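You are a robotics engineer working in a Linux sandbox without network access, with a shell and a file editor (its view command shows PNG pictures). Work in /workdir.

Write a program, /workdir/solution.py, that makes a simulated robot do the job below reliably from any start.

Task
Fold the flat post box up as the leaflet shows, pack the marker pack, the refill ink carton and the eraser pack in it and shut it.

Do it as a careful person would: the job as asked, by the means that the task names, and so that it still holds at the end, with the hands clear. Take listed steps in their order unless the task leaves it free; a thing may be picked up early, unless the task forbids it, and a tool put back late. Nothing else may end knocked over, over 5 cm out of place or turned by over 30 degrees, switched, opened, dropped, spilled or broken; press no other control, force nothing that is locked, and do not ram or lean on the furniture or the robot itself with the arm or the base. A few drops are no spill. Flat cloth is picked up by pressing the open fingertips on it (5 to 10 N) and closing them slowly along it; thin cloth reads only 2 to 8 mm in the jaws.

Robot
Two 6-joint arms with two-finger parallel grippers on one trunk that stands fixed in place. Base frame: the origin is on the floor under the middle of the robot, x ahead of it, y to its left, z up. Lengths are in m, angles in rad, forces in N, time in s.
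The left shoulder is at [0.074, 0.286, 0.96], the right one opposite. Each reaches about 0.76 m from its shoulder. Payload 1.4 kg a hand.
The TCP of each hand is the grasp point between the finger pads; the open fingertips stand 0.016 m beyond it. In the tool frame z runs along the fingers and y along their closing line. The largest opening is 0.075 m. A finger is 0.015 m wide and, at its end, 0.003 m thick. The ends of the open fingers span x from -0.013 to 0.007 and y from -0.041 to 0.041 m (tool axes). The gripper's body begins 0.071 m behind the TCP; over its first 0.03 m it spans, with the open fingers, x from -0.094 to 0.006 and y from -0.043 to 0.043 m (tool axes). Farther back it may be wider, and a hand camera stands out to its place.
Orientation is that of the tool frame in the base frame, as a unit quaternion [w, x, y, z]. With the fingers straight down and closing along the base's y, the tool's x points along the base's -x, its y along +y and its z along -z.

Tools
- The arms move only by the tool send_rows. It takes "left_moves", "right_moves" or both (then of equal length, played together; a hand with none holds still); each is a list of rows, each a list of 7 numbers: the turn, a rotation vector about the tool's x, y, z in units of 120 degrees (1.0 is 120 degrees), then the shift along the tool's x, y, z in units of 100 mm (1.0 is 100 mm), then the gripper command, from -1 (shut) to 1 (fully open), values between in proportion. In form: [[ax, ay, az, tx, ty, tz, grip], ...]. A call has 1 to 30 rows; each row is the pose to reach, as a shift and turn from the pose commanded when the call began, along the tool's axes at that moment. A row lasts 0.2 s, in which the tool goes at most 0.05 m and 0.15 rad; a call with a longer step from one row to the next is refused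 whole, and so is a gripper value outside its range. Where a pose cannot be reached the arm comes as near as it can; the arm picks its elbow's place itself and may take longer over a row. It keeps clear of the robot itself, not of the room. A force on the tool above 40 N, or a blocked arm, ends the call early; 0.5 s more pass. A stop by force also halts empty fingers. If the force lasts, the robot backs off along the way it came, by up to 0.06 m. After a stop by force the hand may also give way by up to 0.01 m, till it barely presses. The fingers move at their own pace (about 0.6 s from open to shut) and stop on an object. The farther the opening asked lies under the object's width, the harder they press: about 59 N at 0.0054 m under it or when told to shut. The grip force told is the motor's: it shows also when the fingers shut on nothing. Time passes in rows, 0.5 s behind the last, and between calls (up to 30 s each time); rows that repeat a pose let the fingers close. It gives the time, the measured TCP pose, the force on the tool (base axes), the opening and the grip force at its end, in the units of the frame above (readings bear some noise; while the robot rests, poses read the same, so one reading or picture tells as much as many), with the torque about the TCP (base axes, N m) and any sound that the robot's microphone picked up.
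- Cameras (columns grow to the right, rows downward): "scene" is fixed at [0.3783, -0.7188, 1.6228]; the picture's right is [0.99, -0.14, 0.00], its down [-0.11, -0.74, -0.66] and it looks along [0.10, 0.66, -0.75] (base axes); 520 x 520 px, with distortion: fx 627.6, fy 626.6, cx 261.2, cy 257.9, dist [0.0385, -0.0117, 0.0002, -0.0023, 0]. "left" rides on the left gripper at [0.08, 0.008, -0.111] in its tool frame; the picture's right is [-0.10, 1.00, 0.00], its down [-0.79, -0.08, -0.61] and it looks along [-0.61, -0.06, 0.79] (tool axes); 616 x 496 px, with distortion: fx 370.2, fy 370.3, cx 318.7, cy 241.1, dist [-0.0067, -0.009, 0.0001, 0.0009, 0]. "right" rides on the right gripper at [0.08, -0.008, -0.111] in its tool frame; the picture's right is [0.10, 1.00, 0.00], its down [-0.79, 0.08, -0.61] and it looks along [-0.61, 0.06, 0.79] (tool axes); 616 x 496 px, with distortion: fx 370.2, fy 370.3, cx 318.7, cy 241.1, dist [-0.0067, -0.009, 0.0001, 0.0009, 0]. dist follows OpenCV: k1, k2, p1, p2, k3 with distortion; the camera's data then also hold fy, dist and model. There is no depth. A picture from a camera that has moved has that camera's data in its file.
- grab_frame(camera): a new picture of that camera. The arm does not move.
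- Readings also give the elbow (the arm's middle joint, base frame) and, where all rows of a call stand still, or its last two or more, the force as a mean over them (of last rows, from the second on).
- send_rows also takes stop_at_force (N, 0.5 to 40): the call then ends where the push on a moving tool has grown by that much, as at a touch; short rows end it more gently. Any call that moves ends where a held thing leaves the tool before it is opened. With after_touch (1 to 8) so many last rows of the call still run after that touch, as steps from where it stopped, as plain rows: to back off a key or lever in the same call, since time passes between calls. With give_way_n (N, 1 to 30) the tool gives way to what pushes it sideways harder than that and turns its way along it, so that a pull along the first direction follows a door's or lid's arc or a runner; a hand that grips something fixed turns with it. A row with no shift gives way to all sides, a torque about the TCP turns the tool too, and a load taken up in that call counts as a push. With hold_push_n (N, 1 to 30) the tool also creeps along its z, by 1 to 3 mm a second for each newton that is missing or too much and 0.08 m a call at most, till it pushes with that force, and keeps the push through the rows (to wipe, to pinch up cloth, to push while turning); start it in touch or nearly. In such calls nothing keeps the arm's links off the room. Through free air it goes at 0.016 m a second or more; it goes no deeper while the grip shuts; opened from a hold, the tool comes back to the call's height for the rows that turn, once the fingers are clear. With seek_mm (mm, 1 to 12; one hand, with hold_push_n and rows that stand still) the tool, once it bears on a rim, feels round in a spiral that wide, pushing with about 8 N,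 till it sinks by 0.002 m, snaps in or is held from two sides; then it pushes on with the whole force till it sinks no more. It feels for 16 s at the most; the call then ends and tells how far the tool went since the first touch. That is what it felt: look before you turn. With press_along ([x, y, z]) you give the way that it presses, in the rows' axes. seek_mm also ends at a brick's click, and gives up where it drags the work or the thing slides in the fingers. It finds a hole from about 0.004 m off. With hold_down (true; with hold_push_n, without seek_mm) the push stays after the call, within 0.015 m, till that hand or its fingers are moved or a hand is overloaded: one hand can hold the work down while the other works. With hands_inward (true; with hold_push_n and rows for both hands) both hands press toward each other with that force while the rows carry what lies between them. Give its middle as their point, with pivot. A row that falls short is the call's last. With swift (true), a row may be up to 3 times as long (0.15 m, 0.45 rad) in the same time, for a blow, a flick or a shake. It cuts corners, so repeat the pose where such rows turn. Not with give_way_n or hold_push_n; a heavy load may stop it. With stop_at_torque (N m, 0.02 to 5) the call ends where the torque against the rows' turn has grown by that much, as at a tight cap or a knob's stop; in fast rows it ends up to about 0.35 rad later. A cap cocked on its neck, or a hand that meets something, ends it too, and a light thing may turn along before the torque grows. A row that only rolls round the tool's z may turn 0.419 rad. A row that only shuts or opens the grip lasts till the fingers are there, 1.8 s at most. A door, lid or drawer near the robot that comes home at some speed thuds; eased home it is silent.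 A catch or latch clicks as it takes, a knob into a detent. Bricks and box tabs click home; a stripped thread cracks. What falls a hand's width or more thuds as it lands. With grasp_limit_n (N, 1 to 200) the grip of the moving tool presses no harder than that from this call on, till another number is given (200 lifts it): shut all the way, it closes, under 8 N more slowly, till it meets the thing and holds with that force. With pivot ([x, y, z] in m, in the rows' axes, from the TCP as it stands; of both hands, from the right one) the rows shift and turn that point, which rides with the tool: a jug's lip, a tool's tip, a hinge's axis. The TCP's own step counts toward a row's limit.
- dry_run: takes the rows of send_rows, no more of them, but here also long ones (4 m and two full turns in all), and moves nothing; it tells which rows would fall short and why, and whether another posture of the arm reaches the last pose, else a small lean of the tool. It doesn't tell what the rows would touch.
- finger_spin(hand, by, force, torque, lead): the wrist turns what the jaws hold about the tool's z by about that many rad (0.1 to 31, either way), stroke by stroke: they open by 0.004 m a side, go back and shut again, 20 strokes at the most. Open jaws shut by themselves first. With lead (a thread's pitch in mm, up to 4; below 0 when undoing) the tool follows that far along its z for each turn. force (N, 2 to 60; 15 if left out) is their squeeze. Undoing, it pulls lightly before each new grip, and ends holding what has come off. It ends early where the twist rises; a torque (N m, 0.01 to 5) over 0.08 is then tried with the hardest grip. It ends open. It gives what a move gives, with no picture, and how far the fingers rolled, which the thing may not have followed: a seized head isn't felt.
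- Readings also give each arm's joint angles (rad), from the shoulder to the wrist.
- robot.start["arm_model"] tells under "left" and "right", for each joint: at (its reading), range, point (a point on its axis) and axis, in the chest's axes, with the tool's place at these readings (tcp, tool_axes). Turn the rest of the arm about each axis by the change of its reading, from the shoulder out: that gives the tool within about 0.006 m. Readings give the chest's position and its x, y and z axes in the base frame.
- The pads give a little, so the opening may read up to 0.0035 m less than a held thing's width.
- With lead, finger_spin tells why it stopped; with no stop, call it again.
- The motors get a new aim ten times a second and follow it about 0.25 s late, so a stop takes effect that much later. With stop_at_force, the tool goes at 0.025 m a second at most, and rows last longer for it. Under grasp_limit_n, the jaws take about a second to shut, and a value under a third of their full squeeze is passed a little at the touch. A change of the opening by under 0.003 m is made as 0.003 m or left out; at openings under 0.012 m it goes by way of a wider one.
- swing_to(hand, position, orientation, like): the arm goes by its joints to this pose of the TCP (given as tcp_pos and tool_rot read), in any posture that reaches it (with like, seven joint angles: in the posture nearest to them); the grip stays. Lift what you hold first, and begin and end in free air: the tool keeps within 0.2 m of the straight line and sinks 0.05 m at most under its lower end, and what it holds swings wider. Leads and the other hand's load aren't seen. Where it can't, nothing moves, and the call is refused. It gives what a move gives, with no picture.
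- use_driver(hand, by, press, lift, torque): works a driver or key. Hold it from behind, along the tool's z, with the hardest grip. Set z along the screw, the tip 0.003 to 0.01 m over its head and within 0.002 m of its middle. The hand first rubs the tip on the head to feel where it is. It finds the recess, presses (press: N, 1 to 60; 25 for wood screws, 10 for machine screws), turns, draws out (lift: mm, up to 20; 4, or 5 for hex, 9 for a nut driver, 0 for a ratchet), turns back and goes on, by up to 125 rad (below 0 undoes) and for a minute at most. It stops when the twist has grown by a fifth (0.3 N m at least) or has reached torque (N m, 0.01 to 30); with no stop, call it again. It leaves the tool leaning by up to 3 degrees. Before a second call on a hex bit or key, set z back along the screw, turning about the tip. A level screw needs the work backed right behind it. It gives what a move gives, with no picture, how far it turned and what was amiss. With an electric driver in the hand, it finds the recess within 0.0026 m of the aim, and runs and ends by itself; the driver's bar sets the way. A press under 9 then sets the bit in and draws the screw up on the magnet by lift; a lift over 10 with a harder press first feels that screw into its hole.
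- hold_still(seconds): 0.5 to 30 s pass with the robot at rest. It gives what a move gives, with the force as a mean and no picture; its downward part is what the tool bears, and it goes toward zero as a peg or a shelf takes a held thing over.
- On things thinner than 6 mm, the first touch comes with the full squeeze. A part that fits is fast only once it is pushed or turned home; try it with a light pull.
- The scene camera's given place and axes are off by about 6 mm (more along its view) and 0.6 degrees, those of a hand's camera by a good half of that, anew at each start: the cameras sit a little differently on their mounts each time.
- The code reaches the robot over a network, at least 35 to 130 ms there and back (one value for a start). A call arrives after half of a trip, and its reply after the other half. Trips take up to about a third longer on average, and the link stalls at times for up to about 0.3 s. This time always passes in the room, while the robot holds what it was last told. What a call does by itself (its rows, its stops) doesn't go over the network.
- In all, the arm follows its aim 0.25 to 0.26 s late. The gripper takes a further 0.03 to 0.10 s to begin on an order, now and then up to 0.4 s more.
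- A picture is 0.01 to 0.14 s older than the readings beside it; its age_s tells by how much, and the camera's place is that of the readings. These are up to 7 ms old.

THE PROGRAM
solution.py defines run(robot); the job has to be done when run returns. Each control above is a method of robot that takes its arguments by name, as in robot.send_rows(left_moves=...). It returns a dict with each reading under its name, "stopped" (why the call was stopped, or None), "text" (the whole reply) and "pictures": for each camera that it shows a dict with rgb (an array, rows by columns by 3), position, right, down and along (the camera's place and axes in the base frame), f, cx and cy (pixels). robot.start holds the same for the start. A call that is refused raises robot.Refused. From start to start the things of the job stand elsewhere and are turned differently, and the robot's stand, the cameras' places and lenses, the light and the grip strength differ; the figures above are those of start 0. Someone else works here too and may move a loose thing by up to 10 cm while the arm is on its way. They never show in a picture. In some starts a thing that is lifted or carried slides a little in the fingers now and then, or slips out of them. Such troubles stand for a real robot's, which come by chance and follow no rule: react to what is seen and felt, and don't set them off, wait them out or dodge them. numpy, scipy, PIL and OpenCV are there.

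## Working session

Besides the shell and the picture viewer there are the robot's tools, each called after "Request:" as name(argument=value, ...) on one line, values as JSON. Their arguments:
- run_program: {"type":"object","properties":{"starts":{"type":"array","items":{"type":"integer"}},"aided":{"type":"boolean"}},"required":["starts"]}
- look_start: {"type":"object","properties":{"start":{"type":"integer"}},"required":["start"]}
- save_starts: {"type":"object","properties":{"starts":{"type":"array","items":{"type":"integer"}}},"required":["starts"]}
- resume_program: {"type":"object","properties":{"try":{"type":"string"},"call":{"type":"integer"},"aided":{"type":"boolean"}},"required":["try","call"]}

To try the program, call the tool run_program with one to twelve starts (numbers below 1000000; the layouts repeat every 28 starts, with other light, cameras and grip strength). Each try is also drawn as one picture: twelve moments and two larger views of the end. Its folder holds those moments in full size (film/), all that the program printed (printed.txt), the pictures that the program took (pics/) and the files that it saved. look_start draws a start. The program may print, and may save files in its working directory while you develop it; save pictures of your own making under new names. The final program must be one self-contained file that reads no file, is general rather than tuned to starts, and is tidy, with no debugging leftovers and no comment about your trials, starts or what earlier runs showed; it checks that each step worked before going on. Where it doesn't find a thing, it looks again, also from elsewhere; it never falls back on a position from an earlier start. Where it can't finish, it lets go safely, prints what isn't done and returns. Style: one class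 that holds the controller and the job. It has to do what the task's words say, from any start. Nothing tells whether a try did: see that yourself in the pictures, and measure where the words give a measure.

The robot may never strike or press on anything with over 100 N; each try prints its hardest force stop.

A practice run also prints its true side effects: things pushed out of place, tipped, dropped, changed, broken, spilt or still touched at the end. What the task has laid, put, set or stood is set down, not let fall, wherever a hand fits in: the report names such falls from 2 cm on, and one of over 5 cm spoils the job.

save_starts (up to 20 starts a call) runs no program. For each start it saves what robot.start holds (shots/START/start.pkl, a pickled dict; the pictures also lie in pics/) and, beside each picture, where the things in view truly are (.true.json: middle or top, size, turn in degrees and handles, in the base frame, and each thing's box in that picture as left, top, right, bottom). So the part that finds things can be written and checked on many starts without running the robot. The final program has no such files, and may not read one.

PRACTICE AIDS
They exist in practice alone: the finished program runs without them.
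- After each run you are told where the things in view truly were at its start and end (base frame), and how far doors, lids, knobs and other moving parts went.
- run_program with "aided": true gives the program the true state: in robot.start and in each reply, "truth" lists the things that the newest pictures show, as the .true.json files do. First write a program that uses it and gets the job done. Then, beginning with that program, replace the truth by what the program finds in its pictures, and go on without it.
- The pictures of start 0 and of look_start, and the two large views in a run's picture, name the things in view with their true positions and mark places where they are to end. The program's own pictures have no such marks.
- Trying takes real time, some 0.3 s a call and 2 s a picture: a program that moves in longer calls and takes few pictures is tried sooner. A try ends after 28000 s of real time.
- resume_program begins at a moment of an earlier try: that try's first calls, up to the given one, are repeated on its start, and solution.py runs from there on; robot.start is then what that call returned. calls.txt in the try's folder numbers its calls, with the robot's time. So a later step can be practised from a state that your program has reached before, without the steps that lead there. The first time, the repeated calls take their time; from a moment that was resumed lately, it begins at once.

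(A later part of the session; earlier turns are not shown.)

```bash
cd /workdir && cat src/c_zplan.py
```

```text
    # ------------------------------------------------------------ choosing how and where

    def ease(self, hand, poses, forces, opening):
        """Room to the joints' limits and to things for tool poses, and the balls of the arm as it
        is and as it is commanded."""
        errors = self.state[ERRORS[hand]]
        poses, offsets = pose(p=(*-errors[6:8], 0)) @ poses, np.radians(errors[:6])
        margin, balls = arm_balls(hand, poses, opening, offsets)
        led_margin, led_balls = arm_balls(hand, led(hand, poses, forces, offsets), opening) if np.any(forces) else (margin, balls)
        room = np.minimum(300 * np.minimum(margin, led_margin) - 10, np.minimum(off_body(balls), off_body(led_balls)))
        balls = balls + (*errors[6:8], 0, 0)
        return np.minimum(room, self.clearance(balls)), np.array([balls, led_balls])

    def leeway(self, way, boxes):
        """How much room an arm has for its strokes, for each pose of the box."""
        room = 720 - np.linalg.norm((boxes @ way.keys[0][0, :, 3])[:, :2] - (60, 300 * SIDE[way.hand]), axis=1)
        if way.holds:
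            points = np.einsum("nij,kj->nki", boxes, [(*point, 1) for point in {hold.point for hold in way.holds}])
            room = np.minimum(room, np.minimum(firmness(OTHER[way.hand], points), self.room(points)[0] - 10).max(1))
        for T, force, opening in zip(*way.keys):
            open_ = room > 0
            room[open_] = np.minimum(room[open_], self.ease(way.hand, boxes[open_] @ T, boxes[open_, :3, :3] @ force, opening)[0])
        return room

    def best_way(self, ways, place, spare=8):
        """The cheapest of the ways that can be done at that place, and a hold for the other hand.
        A hand that holds the blank already keeps its hold."""
        box, rated = on_table(*place), []
        for way in ways:
            if not self.hold or (way.hand != self.helper and self.hold.point in [hold.point for hold in way.holds]):
                ease, balls, push = self.rate(way, box)
                if ease > spare:
                    rated.append((way.cost - min(ease, 50) / 50, len(rated), way, balls.reshape(2, -1, 4), COUNTER * push))
        standing = self.box_balls(box)
        standing = standing[standing[:, 2] > TABLE + 10]
        for _, _, way, balls, push in sorted(rated):
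            if not way.holds:
                return way, None
            holds = [self.hold] if self.hold else way.holds
            poses = box @ np.array([[pose(hold.R, hold.point + z * UP - TIP * hold.R[:, 2]) for z in (0, 70)] for hold in holds])
            ease, helper = self.ease(OTHER[way.hand], poses, np.array([(-UP * hold.force - push, 0 * UP) for hold in holds]), 0)
            leeway = np.min([ease.min(1), self.room(poses[:, 0, :3, 3])[0] - 10, firmness(OTHER[way.hand], poses[:, 0, :3, 3]),
                             gap(helper[0, :, 0], standing) + [0.3 * spare + 2 * hold.point[2] for hold in holds]], 0)
            fit = leeway > spare
            apart = (gap(helper[:, fit, 0], balls[:, None]).T - ARMS_APART).min(1)
            leeway[fit] = np.minimum(leeway[fit], apart)
            i = np.argmax(np.minimum(leeway, 45) - 40 * poses[:, 0, 2, 2] * (leeway > spare))
            if leeway[i] > spare and (not way.sequels or self.sequel(way, box)[1] > spare):
                return way, holds[i]
        return None, None

    def footing(self, boxes):
        """How far the box stays from the things on the table, and its base from the table's edge."""
        points = self.box_balls(np.eye(4))[::2]
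        edge, low, _ = self.room(np.einsum("nij,kj->nki", boxes, points))
        return np.minimum(low.min(1), edge[:, (np.abs(points[:, :2]) < [64, 94]).all(1)].min(1) + 10)

    def approach(self, hand, strokes, height=HOVER, blind=False):
        """Hovers over the start of the strokes and looks. Returns whether the hand got there and
        the box is where it was."""
        hover, place = shifted(next(iter(strokes.values()))[0], UP * height), self.state[PLACE].copy()
        if not (self.travel(hand, hover) and (self.look(hand) or blind)) or np.abs(self.state[PLACE] - place).max() > 30:
            return False
        arrived = self.move({hand: [hover]}, step=6)
        self.settle(hand)
        return arrived

    def carry(self, way, places):
        """Slides the box through these places."""
        hand, strokes = way.hand, way.strokes
        self.park(OTHER[hand])
        if not self.approach(hand, strokes):
            return self.refind()
        T, effort = strokes["hold"][-1]
        T = pose(p=3 * UP * (effort[3] == 0)) @ T
        self.move({hand: strokes["hold"] + [(T, effort)] + [(inv(self.box) @ on_table(*place) @ T, effort) for place in places[1:]]}, 18)
        self.expect_place(6 - effort[3], places[-1])
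        self.move({hand: strokes["release"]}, 18)
        if not self.look(hand):
            self.refind()

    def prepare(self, ways, later=()):
        """Moves the box if it must, sets the helping hand on it and hovers with the working one."""
        sure, spare = False, 8
        for _ in range(9):
            way, hold = self.best_way(ways, self.state[PLACE], spare)
            if self.hold and not way:
                self.hands_off()
                continue
            if not way:
                spare = self.relocate(ways, later) / 2
                continue
            self.log("way", way.name, way.hand, next(iter(way.strokes.values()))[0][0][:3, 2], *([np.array(hold.point[:2]), hold.R[:, 2]] if hold and not self.hold else []))
            if not self.hold:
                self.park(way.hand if hold else OTHER[way.hand])
            if hold and not self.hold and self.approach(OTHER[way.hand], holding(*hold), 65, sure):
                self.helper, self.hold = OTHER[way.hand], hold
                self.move({self.helper: holding(*hold)["hold"]}, PACE["hold"])
                self.expect_place()
            if hold is self.hold and self.approach(way.hand, way.strokes, blind=sure):
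                return way
            self.refind()
            sure, spare = True, spare + 8 * sure
        raise RuntimeError("could not bring the box within reach")

    def work(self, hand, path, step=12.0):
        """Moves one hand while the other, if it holds the blank, leans against its push."""
        paths = {hand: path}
        if self.hold:
            T = inv(self.box) @ self.true_pose(self.helper, self.joints[self.helper])
            paths[self.helper] = [(T, aim(T[:3, :3], UP, self.hold.shut, -UP * self.hold.force - push[1:4] * [COUNTER, COUNTER, 0])[1])
                                  for _, push in path]
        return self.move(paths, step)

    def let_go(self):
        """Takes the helping hand off the blank."""
        if self.hold:
            path = holding(*self.hold)["release"]
            self.move({self.helper: path}, 14, self.true_pose(self.helper, self.joints[self.helper]) @ inv(path[0][0]))
            self.helper = self.hold = None
            self.expect_place()

    def perform(self, hand, strokes):
        """Runs the strokes from the hover and leaves the hand in free air. Returns whether all went well."""
        through = self.move({hand: [shifted(next(iter(strokes.values()))[0], 6 * UP)]})
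        for key, path in strokes.items():
            if key == "prise":
                # The jaws' motor bears half of the push, and tells it without the friction of the arm.
                share = np.clip(PRISE / (2 * self.reading[hand + "_grip_force"] + 0.1), 0.8, 1.25)
                path = [(T, np.r_[effort[0], share * effort[1:]]) for T, effort in path]
            through = through and (self.bend(hand, path) if key == "bend" else self.work(hand, path, PACE.get(key, 12)))
            through = through and (key != "grip" or self.opening(hand) > 0.8)
            self.tell(key, hand, cam=hand)
            if not through:
                self.retreat(hand)
                break
        self.settle(hand)
        return through

    def fingertips(self, hand):
        return apply(self.tool(hand), TIP * UP)

    def retreat(self, hand, rise=60):
        """Stops pushing, lets go and rises from wherever the hand is."""
        here = self.tool(hand), self.effort[hand]
        self.work(hand, [shifted(here, UP * height, max(self.opening(hand), 30)) for height in (1, 2, 4, rise)])

    def relocate(self, ways, later):
        """Moves the box to a place where one of the ways can be done, and the later ones too if
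        possible, or else to a place from which it gets there with another grip. Returns the room there."""
        steps = np.indices(2 * MOST_STEPS + 1).reshape(3, -1).T - MOST_STEPS
        places = self.state[PLACE] + steps * STEP
        boxes, (handles, turning) = on_table(*places.T), self.handles()
        footing = np.where(turning | (steps[:, 2] == 0), self.footing(boxes), -np.inf)
        free = footing > min(footing[len(steps) // 2] - 3, 12)
        grips = np.zeros((len(steps), len(handles)), "i1")
        for i, handle in enumerate(handles):
            grips[free, i] = np.clip(self.leeway(handle, boxes[free]), 0, 50)

        def room_from(start):
            """The room that each handle has on the straight way to each place."""
            cells = np.rint(np.linspace(start + 0 * steps, steps, 12)).astype(int) + MOST_STEPS
            return grips[np.ravel_multi_index(cells.T, 2 * MOST_STEPS + 1)].min(1)

        steps, places, boxes, footing = (values[footing > 15] for values in (steps, places, boxes, footing))
        room = room_from(0)
        direct = room.max(1)
        leeways = [np.array([self.leeway(way, boxes) for way in options]) for options in [ways, *later]]
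        for spare in (16, 8, 3):
            cost = np.linalg.norm(steps, axis=1) / 16 - np.minimum(footing, 40) / 40 + (direct < 12)
            for i, (options, leeway) in enumerate(zip([ways, *later], leeways)):
                costs = np.array([[way.cost] for way in options]) + 2 - np.minimum(leeway, 50) / 25
                cost += np.where(leeway > spare, costs, 2.5 if i else np.inf).min(0) * 0.7 ** i
            for n in range(min(150, np.isfinite(cost).sum())):
                best = cost.argmin()
                via = np.minimum(direct, room_from(steps[best]).max(1))
                stop = best if direct[best] >= 12 else np.minimum(via, footing).argmax()
                if via[stop] >= 12 and self.best_way(ways, places[best], spare)[0]:
                    handle = handles[np.argmax(np.where(room[stop] >= 12, room[stop] / 25 - [h.cost for h in handles], -9))]
                    self.log("carry to", places[stop].round(), handle.hand, spare, n, places[best].round() if stop != best else "")
                    if steps[stop].any():
                        self.carry(handle, np.linspace(self.state[PLACE], places[stop], 12))
                    return spare
                cost += 0.5 * (np.abs(steps - steps[best]).max(1) < 3)
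                cost[best] = np.inf
        raise RuntimeError("found no place where the arms reach the " + ways[0].name)

    def rate(self, way, box):
        """The room that a way has, the balls of the arm along it, and its hardest level push."""
        keys, forces, opening = way.keys
        forces = forces @ box[:3, :3].T
        ease, balls = self.ease(way.hand, box @ keys, forces, opening)
        return ease.min(), balls, forces[np.hypot(*forces.T[:2]).argmax()] * [1, 1, 0]

    def sequel(self, way, box):
        """The best of a way's sequels, and the room that it has."""
        T, effort = sum(way.strokes.values(), [])[-1]
        first = self.ease(way.hand, box @ T, box[:3, :3] @ effort[1:4], effort[0])[1]
        rooms = []
        for sequel in way.sequels:
            ease, balls, _ = self.rate(sequel, box)
            rooms.append(min(ease, 40, *gap(balls, first[:, None]).min(1) - ARMS_APART))
        best = np.argmax([room - sequel.cost * (room > 20) for room, sequel in zip(rooms, way.sequels)])
        return way.sequels[best], rooms[best]

    def handles(self):
        """The ways to take hold of the box to slide it, and whether they can turn it too."""
        holds = grip_holds([(0, 91.5 * s, 25) for which, s in SIDE.items() if self.angle(which + " side") > 70], 0)
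        holds += grip_holds([(-58, 0, 28)], 0, 90) * (self.clicks >= 2)
        presses = press_holds([(30, 0)], 8)[::7]
        return [way_of("base", hand, holding(*hold), 3 * hold.R[2, 2]) for hand in SIDE for hold in holds or presses], bool(holds)

    def hands_off(self):
        """The hands leave in the reverse order of their coming, so that neither is in the other's way."""
        if self.hold:
            self.park(OTHER[self.helper])
            self.let_go()

    def bend(self, hand, path, most=75.0):
        """Follows a path against a stiff crease. Returns whether there was no stop."""
        return all(self.work(hand, [point], 8) and self.insist(hand, 4 if point is path[-1] else 2 * point[1][1:].any(), most)
                   for point in path)
```

```bash
cd /workdir && cat src/d_fold.py
```

```text
    # ------------------------------------------------------------ folding

    def flat_ways(self, name):
        """Ways to raise a side, the front or the back. An edge that lies on the table is prised up first."""
        ways, last = [], LAST.get(name, name)
        for along in {"front": (-20, 20), "back": (-40, 0, 40)}.get(name, (-30, 0, 30)):
            hinge, axis, out, length = hinge_line(name, along)
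            flat = apply(self.panel(last), hinge + out * length)[2] < (11 if name in LAST else 18)
            depths = {"front": (50, 70, 90), "back": (45, 65)}.get(name, (125, 150))
            holds = press_holds([hinge + axis * a - out * depth for a in (-20, 0, 20) for depth in depths], 22)
            holds += SIDE_GRIPS * (name in LAST)
            for heading, pitch in product(np.degrees(np.arctan2(axis[1], axis[0])) + [0, 180], (8, 24, 40)):
                R, strokes = stance(heading, pitch), prising(name, along, stance(heading)) if flat else {}
                if name not in LAST:
                    strokes.update(list(bending(name, along, R, 50 if flat else self.angle(name)).items())[int(flat):])
                elif not flat:
                    strokes = (lifting if name == "back" else erecting)(along, R, *self.chain(last))
                elif pitch != 24:
                    continue
                ways += [way_of(name, hand, strokes, abs(pitch - 20) / 100 + abs(along) / 200, holds) for hand in SIDE]
        return ways

    def ear_ways(self, name):
        which, end, _ = name.split()
        holds = press_holds(list(product((85, 150, 205) if end == "front" else (-85, -145), (-60, 0, 60))), 10)
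        return [way_of(name, hand, swinging(which, end, stance(heading, pitch)), pitch / 50, holds)
                for hand in SIDE for heading in (0, 180) for pitch in (0, 15)]

    def fold_ear(self, way):
        self.fold(way, [PANELS[way.name][0], way.name], (85, 85), (85, 35), (85, -15))

    def shut_ways(self):
        tucks = {hand: [way_of("flap", OTHER[hand], tucking(along, rot(V, -3) @ stance(heading, pitch)), pitch / 5 + abs(along) / 8)
                        for along, heading, pitch in product((-40, 0, 40), (90, -90), (0, 15, 30))] for hand in SIDE}
        return [way_of("lid", hand, shutting(along, stance(heading, pitch), self.angle("back"), self.angle("lid")),
                    pitch / 100 + abs(along) / 200, RIM_PRESSES, tucks[hand])
                for hand, along, heading, pitch in product(SIDE, (-45, 0, 45), (90, -90), (0, 25))]

    def roll_ways(self, name):
        now, ways = (self.angle("front"), self.angle("top") + self.angle("inner")), []
        holds = press_holds(list(product((8, 28), (-30, 0, 30))), 20) + [self.hold] * bool(self.hold)
        for hand, side in product(SIDE, (-1, 1)):
            presses = [way_of("top", OTHER[hand], pressing(-60 * side, stance(heading, pitch, lean)), (abs(pitch) + abs(lean)) / 5)
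                       for heading, pitch, lean in product(range(0, 360, 45), (0, 30), (-30, 0, 30))
                       if stance(heading, pitch, lean)[1, 2] * side > -0.1]
            ways += [way_of(name, hand, rolling(22 * side, stance(heading, pitch), *now), pitch / 200, holds, presses)
                     for heading, pitch in product((90, -90), (0, 20, 40))]
        return ways

    def roll(self, way):
        """One hand doubles the front wall over the ears and keeps it so; the other presses its tabs home."""
        hand, helper, squeeze = way.hand, self.helper, way.strokes["squeeze"]
        self.clicks = 0
        over = self.bend(hand, way.strokes["bend"], 50) and self.work(hand, way.strokes["roll"], 8)
        self.extra[hand] *= 0
        self.tell("roll", hand, cam=hand)
        for lower in (0, 5, 8):
            if over and self.opening(hand) > 12 and self.fingertips(hand)[0] > -70:
                self.work(hand, [(pose(p=-lower * UP) @ T, effort) for T, effort in squeeze], 8)
                self.tell("squeeze", hand, cam=hand)
        if 5 < self.opening(hand) < 14 and np.abs(self.fingertips(hand)[::2] - (-58, 16)).max() < 18:
            self.let_go()
            # The jaws have the wall in their middle, and so tell where it is.
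            self.expect_place(4, self.state[PLACE] + self.box[:3, 0] * (self.fingertips(hand)[0] + 58))
            self.expect_folds(4, front=89, top=78, inner=102, **{f"{which} {part}": 89 for which in SIDE for part in ("side", "front ear")})
            press = self.sequel(way, self.box)[0].strokes
            self.approach(helper, press, 35)
            for shift in (0, -4, 4):
                frame = self.box @ pose(p=shift * U)
                self.move({helper: press["press"]}, 6, frame)
                self.set_jaws(hand, 13)
                self.tell("press", helper, hand, cam=hand)
                self.move({helper: press["seat"]}, 9, frame)
                self.set_jaws(hand, 0, 13, 0)
                self.tell("seat", helper, hand, cam=hand)
                self.move({helper: press["release"]}, 12, frame)
                if self.clicks >= 2:
                    break
        self.retreat(hand, 75)
        self.settle(hand)
        if self.clicks >= 2:
            self.expect_folds(1, front=89.5, top=84, inner=95)
            self.expect_place()
            self.look(hand)
        else:
            outcomes = (52, 40, 55), (52, 10, 15), (89, 80, 98)
            self.refind(*(dict(zip(("front", "top", "inner"), angles)) for angles in outcomes))

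    def turn(self, name):
        """By how much a panel is turned with all the hinges that carry it."""
        return self.state[FOLDS] @ CARRIED[NAMES.index(name)]

    def lid_slope(self, hand):
        """How far the lid is from shut, by the fingertips that rest on it."""
        u, _, z = self.fingertips(hand)
        return np.degrees(np.arctan2(z - 52, 61.6 - u))

    def lower_lid(self, hand, slope):
        """Lets the fingertips sink till the lid has that slope. Returns whether it gave way."""
        T = self.tool(hand)
        tips = apply(T, TIP * UP)
        while self.lid_slope(hand) > slope + 1.5:
            tips = tips - UP * np.clip((self.lid_slope(hand) - slope) / 2.5, 1.5, 4)
            if self.fingertips(hand)[2] - tips[2] > 32 or tips[2] < 20 or not self.work(hand, [aim(T[:3, :3], tips, 0, -3.5 * UP)], 4):
                return False
        return True

    def shut(self):
        """One hand brings the lid down; the other holds the box, then pushes the flap in."""
        for _ in range(5):
            self.fold_lid()
            way = self.prepare(self.shut_ways())
            self.log(self.n, "== shut")
            tucked = self.bring_lid_over(way.hand, way.strokes) and self.tuck_flap(way)
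            if tucked:
                self.press_lid(way.hand)
            here = self.tool(way.hand), [0]
            self.move({way.hand: [shifted(here, (back * (not tucked), 0, height)) for back, height in ((0, 2), (4, 8), (50, 40), (90, 110))]})
            self.settle(way.hand)
            self.tell("end", way.hand)
            outcomes = ((88, 1.5), (94, 5), (86, 3)), ((85, 3), 70, 70), (70, 55, 65), (52, 28, 57)
            self.refind(*(dict(zip(("back", "lid", "flap"), angles)) for angles in outcomes))
            if self.turn("lid") > 174 and self.angle("flap") > 40:
                return
        raise RuntimeError("the lid does not stay shut")

    def chain(self, name):
        """The angles of the hinges that carry a panel."""
        return self.state[FOLDS][CARRIED[NAMES.index(name)]]

    def wing_ways(self, name):
        return [way_of(name, hand, pulling(name, 5, stance(flip, pitch), *self.chain(name)), pitch / 100, BASE_PRESSES + FRONT_GRIPS)
                for hand, flip, pitch in product(SIDE, (0, 180), (5, 22, 38))]

    def fold_wing(self, way):
        self.fold(way, ["back", "lid", way.name], (8, 12, 88), (8, 12, 25))

    def repeat(self, names, ways_for, act, done):
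        """Works on these things till each is done. Each further try prefers another way and is judged more leniently."""
        tried = {name: [] for name in names}
        while todo := [name for name in names if not done(name, 2 * max(len(tried[name]) - 1, 0))]:
            if max(len(tried[name]) for name in todo) >= 7:
                raise RuntimeError("failed with the " + " and the ".join(todo))
            options = [[way._replace(cost=way.cost + tried[name].count(i) / 2) for i, way in enumerate(ways_for(name))]
                       for name in todo]
            way = self.prepare(sum(options, []), options if len(todo) > 1 else ())
            tried[way.name] += [i for ways in options for i, option in enumerate(ways) if option is way]
            self.log(self.n, "==", way.name)
            act(way)
        self.guesses = ()

    def beyond(self, least, hinge=None):
        return lambda name, slack: self.angle(hinge or name) > least - slack

    def fold_walls(self):
        self.repeat([which + " side" for which in SIDE], self.flat_ways, self.fold_side, self.beyond(80))
        self.repeat([name for name in NAMES if "ear" in name], self.ear_ways, self.fold_ear, self.beyond(76))
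        self.repeat(["front"], self.flat_ways, self.fold_end, self.beyond(35))
        self.repeat(["inner"], self.roll_ways, self.roll, lambda *_: self.clicks >= 2)

    def fold_lid(self):
        self.repeat(["back"], self.flat_ways, self.fold_end, self.beyond(42, "flap"))
        self.repeat([which + " wing" for which in SIDE], self.wing_ways, self.fold_wing, self.beyond(84))

    def bring_lid_over(self, hand, strokes):
        self.work(hand, strokes["enter"] + strokes["raise"], 8)
        for point in strokes["bend"]:
            self.work(hand, [point], 8)
            self.insist(hand, 2, 30)
        self.reading = self.robot.hold_still(seconds=6)
        self.tell("half", hand, self.helper)
        self.extra[hand] *= 0
        return self.work(hand, strokes["slide"], 6) and self.lower_lid(hand, 36)

    def tuck_flap(self, way):
        """The helping hand leaves the box and pushes the flap in while the lid sinks."""
        hand, helper = way.hand, self.helper
        self.let_go()
        self.tell("free", hand, helper)
        if not self.lower_lid(hand, 29) or self.lid_slope(hand) < 14:
            return self.lid_slope(hand) < 14
        self.expect("back", 89, 2)
        self.expect("lid", 90 - self.lid_slope(hand), 4.5)
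        self.expect("flap", spread=5)
        tuck = self.sequel(way, self.box)[0].strokes
        if not self.travel(helper, tuck["enter"][0]):
            return False
        self.move({helper: tuck["enter"]}, 8)
        self.look(helper)
        self.lower_lid(hand, (self.lid_slope(hand) + self.turn("lid") - 180) / 2 + 26)
        self.tell("low", hand, helper)
        self.move({helper: tuck["push"]}, 4)
        self.insist(helper, 2, 20)
        self.tell("tuck", hand, helper)
        R, tips = self.tool(hand)[:3, :3], self.fingertips(hand)
        for force in (10, 14, 18):
            if self.lid_slope(hand) > 14:
                self.move({hand: [aim(R, tips - (2, 0, 7), 0, -force * UP)], helper: tuck["follow"]}, 4)
                self.tell("in", hand, helper)
        self.move({hand: [aim(R, self.fingertips(hand), 0, -7 * UP)], helper: tuck["release"]})
        self.settle(helper)
        return self.lid_slope(hand) < 16

    def press_lid(self, hand):
        """Presses the lid home and holds it there till its creases have set."""
        R, (u, v, _) = self.tool(hand)[:3, :3], self.fingertips(hand)
        for force in (8, 11, 14, 18):
            if self.lid_slope(hand) > 0 or force < 12:
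                self.move({hand: [aim(R, np.array([u - 2, v, 50]), 0, -force * UP)]}, 4)
        self.tell("home", hand)
        self.reading = self.robot.hold_still(seconds=20)

    def fold(self, way, hinges, *outcomes):
        """Does a step and looks which outcome it had, if any; the first one is the wanted one."""
        through = self.perform(way.hand, way.strokes)
        self.inspect(way.hand, hinges[-1], *(dict(zip(hinges, angles)) for angles in (*outcomes, ())[::1 if through else -1]))
        if not through:
            self.hands_off()

    def fold_side(self, way):
        ears = [name for name in HINGES if PANELS[name][0] == way.name]
        self.fold(way, [*ears, way.name], (-15, -15, 80), (0, 0, 35))

    def fold_end(self, way):
        hinges = [hinge for hinge in HINGES if carries(hinge, LAST[way.name])]
        if "prise" in way.strokes:
            way.strokes["release"] = [shifted(way.strokes["prise"][-1], height * UP) for height in (0, 50)]
            self.fold(way, hinges, (10, 10, 5), (35, 25, 5))
        else:
            self.fold(way, hinges, (45, 15, 8) if way.name == "front" else (8, 10, 50), self.chain(hinges[-1]) + 10)
```

```bash
cd /workdir && cat src/c_vision.py src/e_pack.py
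```

```text
    # ------------------------------------------------------------ seeing the box

    def grab(self, camera):
        picture = dict(self.robot.grab_frame(camera=camera)["pictures"][camera], camera=camera)
        if camera in SIDE:
            picture["joints"] = solve(camera, told_pose(picture) @ inv(self.mount[camera]))[0]
            picture["opening"] = self.opening(camera)
        return picture

    def camera_pose(self, picture, errors=None):
        camera = picture["camera"]
        errors = self.state[ERRORS[camera]] if errors is None else errors
        if camera not in SIDE:
            return told_pose(picture) @ pose(rot(errors[3:]), errors[:3])
        return (self.true_pose(camera, picture["joints"], errors) @ pose(p=self.mount_error[camera])
                @ self.mount[camera])

    def measure_mount(self, picture):
        """How far a hand's camera sits off its told place, from the outline of the fingers."""
        points, along = [], []
        for s in (-1, 1):
            for a, b, count in zip(FINGER, FINGER[1:], (10, 5, 2, 10, 8)):
                points += list((np.linspace(a, b, count + 2)[1:-1] + V * picture["opening"] / 2) * [1, s, 1])
                along += [unit(b - a) * [s, 1, s]] * count
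        points, mount, shift = np.array(points), self.mount[picture["camera"]], np.zeros(3)
        red = cv2.GaussianBlur(picture["rgb"][..., 0].astype("f4"), (0, 0), 0.7)
        for reach in (24, 16, 10, 6, 4, 3, 2):
            pixels, normals = edge_normals(picture, mount, points - shift, np.array(along))
            offsets = np.arange(-reach - 1, reach + 1.01, 0.25)
            profile = sample(red, pixels[:, None] + offsets[:, None] * normals[:, None])
            found = pixels + normals * offsets[4:-4][(profile[:, 8:] - profile[:, :-8]).argmax(1), None]
            shift = least_squares(lambda d: dot(project(picture, mount, points - d) - found, normals),
                                  shift, loss="soft_l1", f_scale=reach / 6).x
        return shift

    def unhidden(self, picture, camera):
        """Mask of the pixels that the arms don't cover."""
        mask = np.ones(picture["rgb"].shape[:2], "u1")
        for hand in SIDE:
            if hand == picture["camera"]:
                mount = pose(p=self.mount_error[hand]) @ self.mount[hand]
                finger = np.vstack([(-60, 0, -60), FINGER, (TOE, 25, -56), (-40, 25, -60)]) + V * picture["opening"] / 2
                body = [(-1, -62, -61), (-1, 62, -61), (-1, 62, -120), (-1, -62, -120)]
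                for outline in (finger, finger * [1, -1, 1], body, *self.load):
                    cv2.fillPoly(mask, [project(picture, mount, outline).astype("i4")], 0)
                continue
            balls = arm_balls(hand, self.box @ self.tool(hand), self.opening(hand))[1]
            balls = np.vstack([balls, np.linspace(balls[-2], 2 * balls[-1] - balls[-2], 7)])  # down the upper arm
            for ball, pixel in zip(balls, project(picture, camera, balls[:, :3])):
                if np.abs(pixel).max() < 1500:
                    radius = 1.1 * ball[3] * picture["f"] / max(apply(inv(camera), ball[:3])[2], 20)
                    cv2.circle(mask, (int(pixel[0]), int(pixel[1])), int(radius), 0, -1)
        return cv2.erode(mask, np.ones((7, 7), "u1"))

    def features(self, picture, camera):
        """Per pixel: brightness, two tints, likeness to the card, and whether it is unhidden."""
        r, g, b = cv2.split(cv2.GaussianBlur(picture["rgb"].astype("f4"), (0, 0), 0.7))
        mask = self.unhidden(picture, camera).astype("f4")
        layers = np.dstack([g, (g - r) / (g + r + 30), (b - g) / (b + g + 30), mask])
        poses = self.box @ panel_poses(self.state[FOLDS])[EDGES[:, 0].astype(int)]
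        faces = np.einsum("nij,nj->ni", poses[:, :3], np.c_[EDGES[:, 1:3] - 20 * EDGES[:, 3:5], np.ones((len(EDGES), 2))])
        seen = sample(layers, project(picture, camera, faces)[None])[0]
        seen = seen[(seen[:, 3] > 0.99) & (seen[:, 0] > 25) & (seen[:, 0] < 245)]
        if len(seen) < 20:
            return None
        card = np.median(seen[seen[:, 1] >= np.percentile(seen[:, 1], 30)], 0)
        layers = (layers[..., :3] - card[:3]) / [card[0], 0.17, 0.33]
        like = np.exp(-0.5 * (layers[..., 1] / 0.2) ** 2 - 0.5 * (layers[..., 2] / 0.25) ** 2)
        like *= np.clip((layers[..., 0] + 0.7) / 0.2, 0, 1)
        return np.dstack([layers, like, mask]).astype("f4")

    def rough_fit(self, picture, camera, features):
        """Searches the place of the box, then hinge after hinge, as far as they are in doubt."""
        shrink = 2 if picture["camera"] in SIDE else 1
        small = cv2.resize(features, None, fx=1 / shrink, fy=1 / shrink, interpolation=cv2.INTER_AREA)
        grid = np.dstack(np.meshgrid(np.arange(small.shape[1]), np.arange(small.shape[0])))
        votes = []
        for angle in np.arange(16) * np.pi / 8:
            normal = np.array([np.cos(angle), np.sin(angle)])
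            strength = edge_strength(sample(small, grid - normal), sample(small, grid + normal))
            strength = np.minimum(strength / 0.25, 1) ** 2 * sample(small[..., 3], grid - 2 * normal)
            strength = np.mean([sample(strength.astype("f4"), grid + k * normal[::-1] * [1, -1])
                                for k in (-4, -2, 0, 2, 4)], 0)
            votes.append(cv2.blur(cv2.dilate(strength, np.ones((3, 3), "u1")), (3, 3)) - 0.25 * small[..., 4])
        votes = np.pad(votes, ((0, 0), (1, 1), (1, 1)))

        def score(points, along, outward):
            pixels = project(picture, camera, points)
            normals = (project(picture, camera, points + along) - pixels)[..., ::-1] * [1, -1]
            normals *= np.sign(dot(project(picture, camera, points + outward) - pixels, normals))[..., None]
            way = np.round(np.arctan2(normals[..., 1], normals[..., 0]) * 8 / np.pi).astype(int) % 16
            cell = np.clip((pixels + 0.5) // shrink + 1, 0, np.array(votes.shape[:0:-1]) - 1).astype(int)
            return votes[way, cell[..., 1], cell[..., 0]].sum(-1)

        def known_cuts():
            *edges, panel = visible_cuts(on_table(*guess[PLACE]) @ panel_poses(guess[FOLDS]), camera[:3, 3])
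            return [values[~CARRIED[panel][:, unsure].any(1)] for values in edges]

        guess, spread = self.state[:FOLDS.stop].copy(), np.sqrt(np.diag(self.doubt))
        unsure = spread[FOLDS] > 4
        if spread[:2].max() > 3:
            points, along, outward = known_cuts()
            steps = np.arange(-2.5 * spread[0], 2.5 * spread[0] + 1, max(2.5, spread[0] / 8))
            shifts = np.array([(x, y, 0) for x in steps for y in steps])
            best, start = -np.inf, guess[PLACE].copy()
            for turn in np.arange(-2.5 * spread[2], 2.5 * spread[2] + 0.5, max(1.3, spread[2] / 6)):
                T = about(self.box[:3, 3], UP, turn)
                total = 2 * score(apply(T, points[::2]) + shifts[:, None], along[::2] @ T[:3, :3].T, outward[::2] @ T[:3, :3].T)
                total -= dot(shifts, shifts) / spread[0] ** 2 + (turn / spread[2]) ** 2
                if total.max() > best:
                    best, guess[PLACE] = total.max(), start + shifts[total.argmax()] + UP * turn
        for k in np.flatnonzero(unsure):
            i, unsure[k] = FOLDS.start + k, False
            angles = self.state[i] + np.arange(-3 * spread[i], 3 * spread[i] + 1, 1.5 if CARRIED[:, k].sum() > 3 else 2.5)
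            totals = []
            for guess[i] in angles:
                totals.append(score(*known_cuts()) - 0.3 * ((guess[i] - self.state[i]) / spread[i]) ** 2)
            guess[i] = angles[np.argmax(totals)]
        return guess

    def fit(self, picture):
        """Updates the state from the cut edges in a picture. Returns how well each point on them matches."""
        start, errors = self.camera_pose(picture), ERRORS[picture["camera"]]
        features = self.features(picture, start)
        if features is None:
            return np.zeros(1)
        # The fit works on the box's state and a small motion of the camera.
        link = np.vstack([np.eye(FOLDS.stop, len(self.state)), np.zeros((6, len(self.state)))])
        for i, nudge in enumerate(np.eye(errors.stop - errors.start) * 0.1):
            change = inv(start) @ self.camera_pose(picture, self.state[errors] + nudge)
            link[-6:, errors.start + i] = np.r_[change[:3, 3], turn_of(change)] / 0.1
        noise = np.r_[[1e-4] * FOLDS.stop, np.array([0.5] * 3 + [0.02] * 3) * (1 if "joints" in picture else 0.02)]
        prior = link @ self.doubt @ link.T + np.diag(noise)
        stiffness = np.linalg.inv(prior)
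        delta = np.r_[self.rough_fit(picture, start, features) - self.state[:FOLDS.stop], np.zeros(6)]
        for width in (20, 12, 7, 4, 2.5, 1.5, 1, 1)[0 if np.trace(prior[-3:, -3:]) > 4 else 3:]:
            now, camera = self.state[:FOLDS.stop] + delta[:-6], start @ pose(rot(delta[-3:]), delta[-6:-3])
            poses = on_table(*now[PLACE]) @ panel_poses(now[FOLDS])
            edges = visible_cuts(poses, camera[:3, 3])
            shown = sample(features[..., 4], project(picture, camera, edges[0])[None])[0] > 0.99
            if shown.sum() < 30:
                return np.zeros(1)
            points, along, outward, panel = (values[shown] for values in edges)
            pixels, normals = edge_normals(picture, camera, points, along)
            normals *= np.sign(dot(project(picture, camera, points + outward) - pixels, normals))[:, None]
            offsets = np.arange(-2 * width - 5, 2 * width + 5.01, 0.5)
            profile = np.mean([sample(features, project(picture, camera, points + k * along)[:, None]
                                      + offsets[:, None] * normals[:, None]) for k in (-1.5, 0, 1.5)], 0)
            strength = edge_strength(profile[:, 3:-7], profile[:, 7:-3])
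            peaks = (strength[:, 1:-1] >= strength[:, :-2]) & (strength[:, 1:-1] > strength[:, 2:])
            peaks = peaks * np.minimum(strength[:, 1:-1] / 0.15, 1) ** 2 * profile[:, :-12, 3]
            slope = np.stack([dot(project(picture, camera, points + 0.1 * e) - pixels, normals) / 0.1
                              for e in np.eye(3)], 1)
            pivots = [(poses[0, :3, 3], UP)]
            pivots += [(apply(T, PANELS[h][1]), T[:3, :3] @ PANELS[h][2]) for h, T in zip(HINGES, poses[1:])]
            pivots += [(camera[:3, 3], -axis) for axis in camera[:3, :3].T]
            turns = np.radians([dot(slope, np.cross(axis, points - origin)) for origin, axis in pivots]).T
            J = np.c_[slope[:, :2], turns[:, 0], turns[:, 1:-3] * CARRIED[panel], -slope @ camera[:3, :3], turns[:, -3:]]
            variance = width ** 2 + 0.3 * dot(slope, slope)
            change = np.zeros_like(delta)
            for _ in range(4):
                weights = peaks * np.exp(-0.5 * (offsets[6:-6] - (J @ change)[:, None]) ** 2 / variance[:, None])
                misses = weights @ offsets[6:-6] / (weights.sum(1) + 1e-9)
                match = weights.sum(1) / (weights.sum(1) + 0.15)
                share = np.bincount(panel, match, len(NAMES)) / (np.bincount(panel, None, len(NAMES)) + 2)
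                pull = J.T * (match * (share[panel] > 0.3) / variance / 4)
                change = np.linalg.solve(pull @ J + stiffness, pull @ misses - stiffness @ delta)
            delta += change
        if match.mean() < MATCH:
            return np.zeros(1)
        gain = self.doubt @ link.T @ stiffness
        self.state += gain @ delta
        self.doubt -= gain @ (prior - np.linalg.inv(pull @ J + stiffness)) @ gain.T
        self.doubt = (self.doubt + self.doubt.T) / 2
        return match

    def look(self, camera, *guesses):
        """Fits the box to a new picture, from whichever guess at its hinges suits that best, and
        searches farther round if none suits well. Returns the share of the edges found, or 0."""
        picture = self.picture = self.grab(camera)
        if camera in SIDE and picture["opening"] > 25 and len(self.mount_shifts[camera]) < 7:
            self.mount_shifts[camera].append(self.measure_mount(picture))
            self.mount_error[camera] = np.median(self.mount_shifts[camera], 0)
        before = self.state, self.doubt

        def attempt(guess, moved=False):
            self.state, self.doubt = map(np.copy, before)
            self.expect_folds(13, **guess)
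            if moved:
                self.expect_place(42)
            match = self.fit(picture)
            return (match - MATCH).sum() * (0.6 if moved else 1) - 8 * moved - 1.5 * (guess in guesses[1:]), match.mean(), guess, self.state, self.doubt

        best = max(map(attempt, guesses or [{}]), key=itemgetter(0))
        if best[1] < 0.6:
            best = max(best, attempt(best[2], True), key=itemgetter(0))
        _, match, _, self.state, self.doubt = best
        self.match = match
        return match

    def top_view(self, pictures):
        """Colours of the map's cells, each from the scene picture in which the arms are farthest from
        it or else from a hand's, and whether they are seen at all."""
        views, rooms = [], []
        for picture, mask in pictures:
            pixels = project(picture, self.camera_pose(picture), MAP)
            views.append(sample(cv2.GaussianBlur(picture["rgb"].astype("f4"), (0, 0), 1.0), pixels))
            room = sample(np.pad(distance_transform_edt(mask)[4:-4, 4:-4], 4).astype("f4"), pixels)
            rooms.append(np.minimum(room, 9.5) if picture["camera"] in SIDE else room)
        return np.choose(np.argmax(rooms, 0)[..., None], views), np.max(rooms, 0) > 9

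    def find_blank(self, view, seen):
        """The blank is warm in colour like the table, but less red."""
        r, g, b = cv2.split(view)
        warm, green = seen & (r > 1.08 * b + 4), (g - r) / (g + r + 10)
        wood = np.percentile(green[warm], 35)
        evidence = warm * np.clip((green - wood) / 0.06, 0, 1)
        self.expect_place(6, best_place(evidence, [panel[3] for panel in PANELS.values()], range(-180, 180, 4)))

    def map_table(self, view, shown, seen):
        """Finds the table's front edge and the tray; whatever else is not bare wood may be tall."""
        r, g, b = cv2.split(view)
        blank = stamp([panel[3] for panel in PANELS.values()], self.state[PLACE]) > 0
        warmth = (r - b) / (r + b + 10)
        warm = (warmth > np.median(warmth[blank & seen]) - 0.1) & (r > 0.3 * np.median(r[blank & seen]))
        edge = MAP[..., 0] - MAP[np.argmax((warm & seen).sum(1) > 0.6 * seen.sum(1) + 10), 0, 0]
        felt = ~warm & (edge > 0) & (g > 1.15 * r) & (g < np.median(g[blank & seen]))
        evidence = shown * (felt + 2 * sum(painted(view, name) for name in GOODS) - 0.5 * warm)
        self.tray = best_place(evidence, [rectangle(*TRAY)], range(0, 180, 5))
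        tray = distance_from(stamp([rectangle(*TRAY)], self.tray) > 0)
        other = binary_fill_holes(seen & ~warm & ~blank & (edge > 40) & (tray > 40))
        tall = distance_from(binary_opening(other, iterations=4))
        self.ground = np.dstack([edge, np.minimum(tray, tall), tall])

    def survey(self):
        """Looks at the table with the arms in several postures, and finds the blank and the free room."""
        def view(camera):
            picture = self.grab(camera)
            return picture, self.unhidden(picture, self.camera_pose(picture))

        for swings in ((-0.85, 0.3), (-0.5, 0.5), (-1.1, 0.0)):
            views = []
            for swing in swings:
                for hand in SIDE:
                    self.travel(hand, (forward(hand, np.r_[swing, PARKED[1:]])[0], [OPEN]), np.eye(4))
                views.append(view("scene"))
            self.find_blank(*self.top_view(views))
            seen = [self.look(camera) for camera in ERRORS]
            if np.count_nonzero(seen) > 1:
                return self.map_table(*self.top_view(views + [view(hand) for hand in SIDE]), self.top_view(views)[1])
        raise RuntimeError("could not find the flat box")

    def lying(self, places):
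        """Frames under goods that lie at these places: on the tray, or else on the card or the table."""
        T = on_table(*np.transpose(places))
        on_tray = (np.abs(apply(inv(on_table(*self.tray)), T[..., :3, 3])) < np.array(TRAY) / 2 + 15).all(-1)
        T[..., 2, 3] += TRAY[2] if on_tray.mean() > 0.5 else CARD
        return T

    def spot(self, name, picture):
        """Fits one of the goods to the pixels that have its colour or are white. Returns whether it was seen."""
        camera, rgb = self.camera_pose(picture), cv2.GaussianBlur(picture["rgb"].astype("f4"), (0, 0), 0.7)
        shown = self.unhidden(picture, camera)
        paint = (painted(rgb, name) * shown).astype("f4")
        edge, _, tall = self.room(MAP)
        heat = cv2.GaussianBlur(sample(paint, project(picture, camera, MAP + 18 * UP)) * (edge > 0) * (tall > 0), (0, 0), 5)
        if heat.max() < 0.07:
            return False
        place = np.r_[MAP[np.unravel_index(heat.argmax(), MAP_SIZE)][:2], 0]
        around = rgb[cv2.dilate(paint, np.ones((41, 41))) > cv2.dilate(paint, np.ones((9, 9)))]
        pale = rgb[..., 2] > np.maximum(min(1.35 * np.median(around[:, 2]), 235), 0.87 * rgb[..., 1])
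        evidence = shown * cv2.morphologyEx(np.select([paint > 0, pale], [1, 0.6], -0.5), cv2.MORPH_CLOSE, np.ones((3, 3)))
        for reach, turn, count in ((GOODS[name][0] / 4, 90, 19), (12, 15, 7), (6, 7, 7), (3, 3, 7), (1.5, 1.5, 7)):
            steps = np.linspace(-reach, reach, 7)
            places = place + np.array(list(product(steps, steps, np.linspace(-turn, turn, count))))
            corners = np.einsum("nij,kj->nki", self.lying(places)[:, :3], np.c_[CORNERS * GOODS[name], np.ones(8)])
            total, _ = coverage(evidence, project(picture, camera, corners))
            place = places[total.argmax()]
        visible, area = coverage(shown, project(picture, camera, corners[[total.argmax()]]))
        if total.max() < 0.3 * max(visible[0], area[0] / 2):
            return False
        self.goods[name] = place
        return True

    def peer(self, hand, point):
        """Brings a hand's camera over a point on the table."""
        base = np.array([60, 300 * SIDE[hand]])
        out = point[:2] - base
        T = pose(stance(np.degrees(np.arctan2(out[1], out[0]))), (*base + unit(out) * np.clip(np.hypot(*out) - 70, 240, 430), 0))
        self.park(OTHER[hand])
        self.travel(hand, (self.raised(hand, T, TABLE + 190), [OPEN]), np.eye(4))

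    def refind(self, *guesses):
        """Looks for the box with the arms out of the way, and then from above."""
        self.hands_off()
        for hand in SIDE:
            self.park(hand)
        self.expect_place()
        guesses = guesses or ({}, *self.guesses)
        seen = self.look("scene", *guesses)
        for hand in sorted(SIDE, key=lambda hand: -SIDE[hand] * self.box[1, 3]):
            self.peer(hand, self.box[:3, 3])
            if self.look(hand, *guesses):
                return
        if not seen:
            raise RuntimeError("lost sight of the box")

    def inspect(self, hand, panel, *guesses):
        """Looks at what a step has made of a panel's hinges; from elsewhere too if that stays in doubt."""
        hinges, self.guesses = CARRIED[NAMES.index(panel)], list(filter(None, guesses))
        self.expect_place()
        for camera in (hand, "scene"):
            if self.look(camera, *guesses) > 0.55 and hinges @ self.doubt[FOLDS, FOLDS] @ hinges < 36:
                return
        self.refind(*guesses)

    def seek(self, name):
        """Looks for one of the goods over the tray, round the box and all over the table."""
        for point in (self.goods.get(name, self.tray), self.box[:3, 3], self.tray):
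            for hand in sorted(SIDE, key=lambda hand: -SIDE[hand] * point[1]):
                self.peer(hand, point)
                if self.spot(name, self.grab(hand)) or self.spot(name, self.grab("scene")):
                    return
        raise RuntimeError("could not find the " + name)


    # ------------------------------------------------------------ packing

    def best_pick(self, name, hand, pitch):
        """The strokes that pick one of the goods up with the least lean, and the room that they have."""
        frame, now, rated = self.lying(self.goods[name]), self.box @ self.tool(hand), []
        for heading, lean in product((0, 180), (0, -8, 8, -16, 16)):
            strokes = picking(name, stance(heading, pitch, lean))
            poses = frame @ [strokes[key][0][0] for key in ("grip", "lift", "view")]
            room = 300 * solve(hand, poses, np.radians(self.state[ERRORS[hand]][:6]))[1].min() - 10
            rated.append((min(room, 20) - abs(lean) / 2 + 3 * poses[0, :3, 0] @ now[:3, 0], room, strokes))
        return max(rated, key=itemgetter(0))[1:]

    def pack_ways(self, name):
        rooms = {(hand, pitch): self.best_pick(name, hand, pitch)[0] for hand, pitch in product(SIDE, (8, 22, 38))}
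        return [way_of(name, hand, placing(name, stance(heading, pitch)), pitch / 50)
                for (hand, pitch), heading in product(rooms, (90, -90)) if rooms[hand, pitch] >= min(12, max(rooms.values()))]

    def pick(self, name, hand, pitch):
        """Follows one of the goods till it lies right under the hand, and lifts it."""
        for _ in range(4):
            place = self.goods[name]
            view = self.best_pick(name, hand, pitch)[1]["view"][0]
            if not self.travel(hand, view, self.lying(place)) or not self.spot(name, self.grab(hand)):
                return False
            if np.hypot(*(self.goods[name] - place)[:2]) < 7:
                break
        strokes, frame = self.best_pick(name, hand, pitch)[1], self.lying(self.goods[name])
        reached = self.move({hand: strokes["reach"]}, 8, frame)
        self.limit_grip(hand, GRIP_FORCE)
        self.tell("reach %s" % apply(inv(frame) @ self.box, self.fingertips(hand)), cam=hand)
        self.load = apply(inv(strokes["grip"][0][0]), CORNERS * np.add(GOODS[name], 10) - 5 * UP)[np.array(FACES)]
        return reached and self.move({hand: strokes["grip"] + strokes["lift"]}, 12, frame) and self.holds(name, hand)

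    def holds(self, name, hand):
        return GOODS[name][2] - 6 < self.opening(hand) < GOODS[name][1] + 4

    def inside(self, name):
        """Whether one of the goods lies in the box and leaves room for the wings and the flap."""
        corners = apply(inv(self.box) @ self.lying(self.goods[name]), CORNERS * GOODS[name])
        return (np.abs(corners[:, :2] - (5, 0)) < (62, 95)).all()

    def pack(self, way):
        name, hand, strokes = way[:3]
        held = self.pick(name, hand, np.degrees(np.arccos(-strokes["lower"][0][0][2, 2])))
        if held:
            for height in (40, 60, 50):
                if self.approach(hand, strokes, height):
                    break
                self.look("scene")
            held = self.holds(name, hand) and self.move({hand: strokes["lower"]}, 7) and self.holds(name, hand)
            self.tell("lower", hand, cam=hand)
            self.move({hand: strokes["release"]}, 9)
        else:
            self.retreat(hand)
        self.load = ()
        self.settle(hand)
        self.limit_grip(hand)
        if not held:
            return self.seek(name)
        self.refind()
        self.packed = {good for good in self.packed | {name} if not self.spot(good, self.picture) or self.inside(good)}

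    def pack_goods(self):
        for name in [*GOODS] * 3:
            if name not in self.packed:
                self.hands_off()
                self.seek(name)
                self.repeat([name], self.pack_ways, self.pack, lambda good, _: good in self.packed)

    # ------------------------------------------------------------ the job

    def stand_clear(self):
        for hand in SIDE:
            if hand != self.helper and self.fingertips(hand)[2] < 55:
                self.retreat(hand)
        self.hands_off()
        for hand in [*SIDE] * 2:
            self.park(hand)

    def run(self):
        steps = {"finding the flat box": self.survey, "folding the walls": self.fold_walls,
                 "folding the lid's flap and wings": self.fold_lid, "packing the goods": self.pack_goods,
                 "shutting the box": self.shut}
        try:
            for what in list(steps):
                steps[what]()
                del steps[what]
            print("The box is folded, packed and shut.")
        except (RuntimeError, self.robot.Refused) as trouble:
            print(f"Stopped: {trouble}. Not done: {', '.join(steps)}.")
        finally:
            self.stand_clear()


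def run(robot):
    BoxPacker(robot).run()
```

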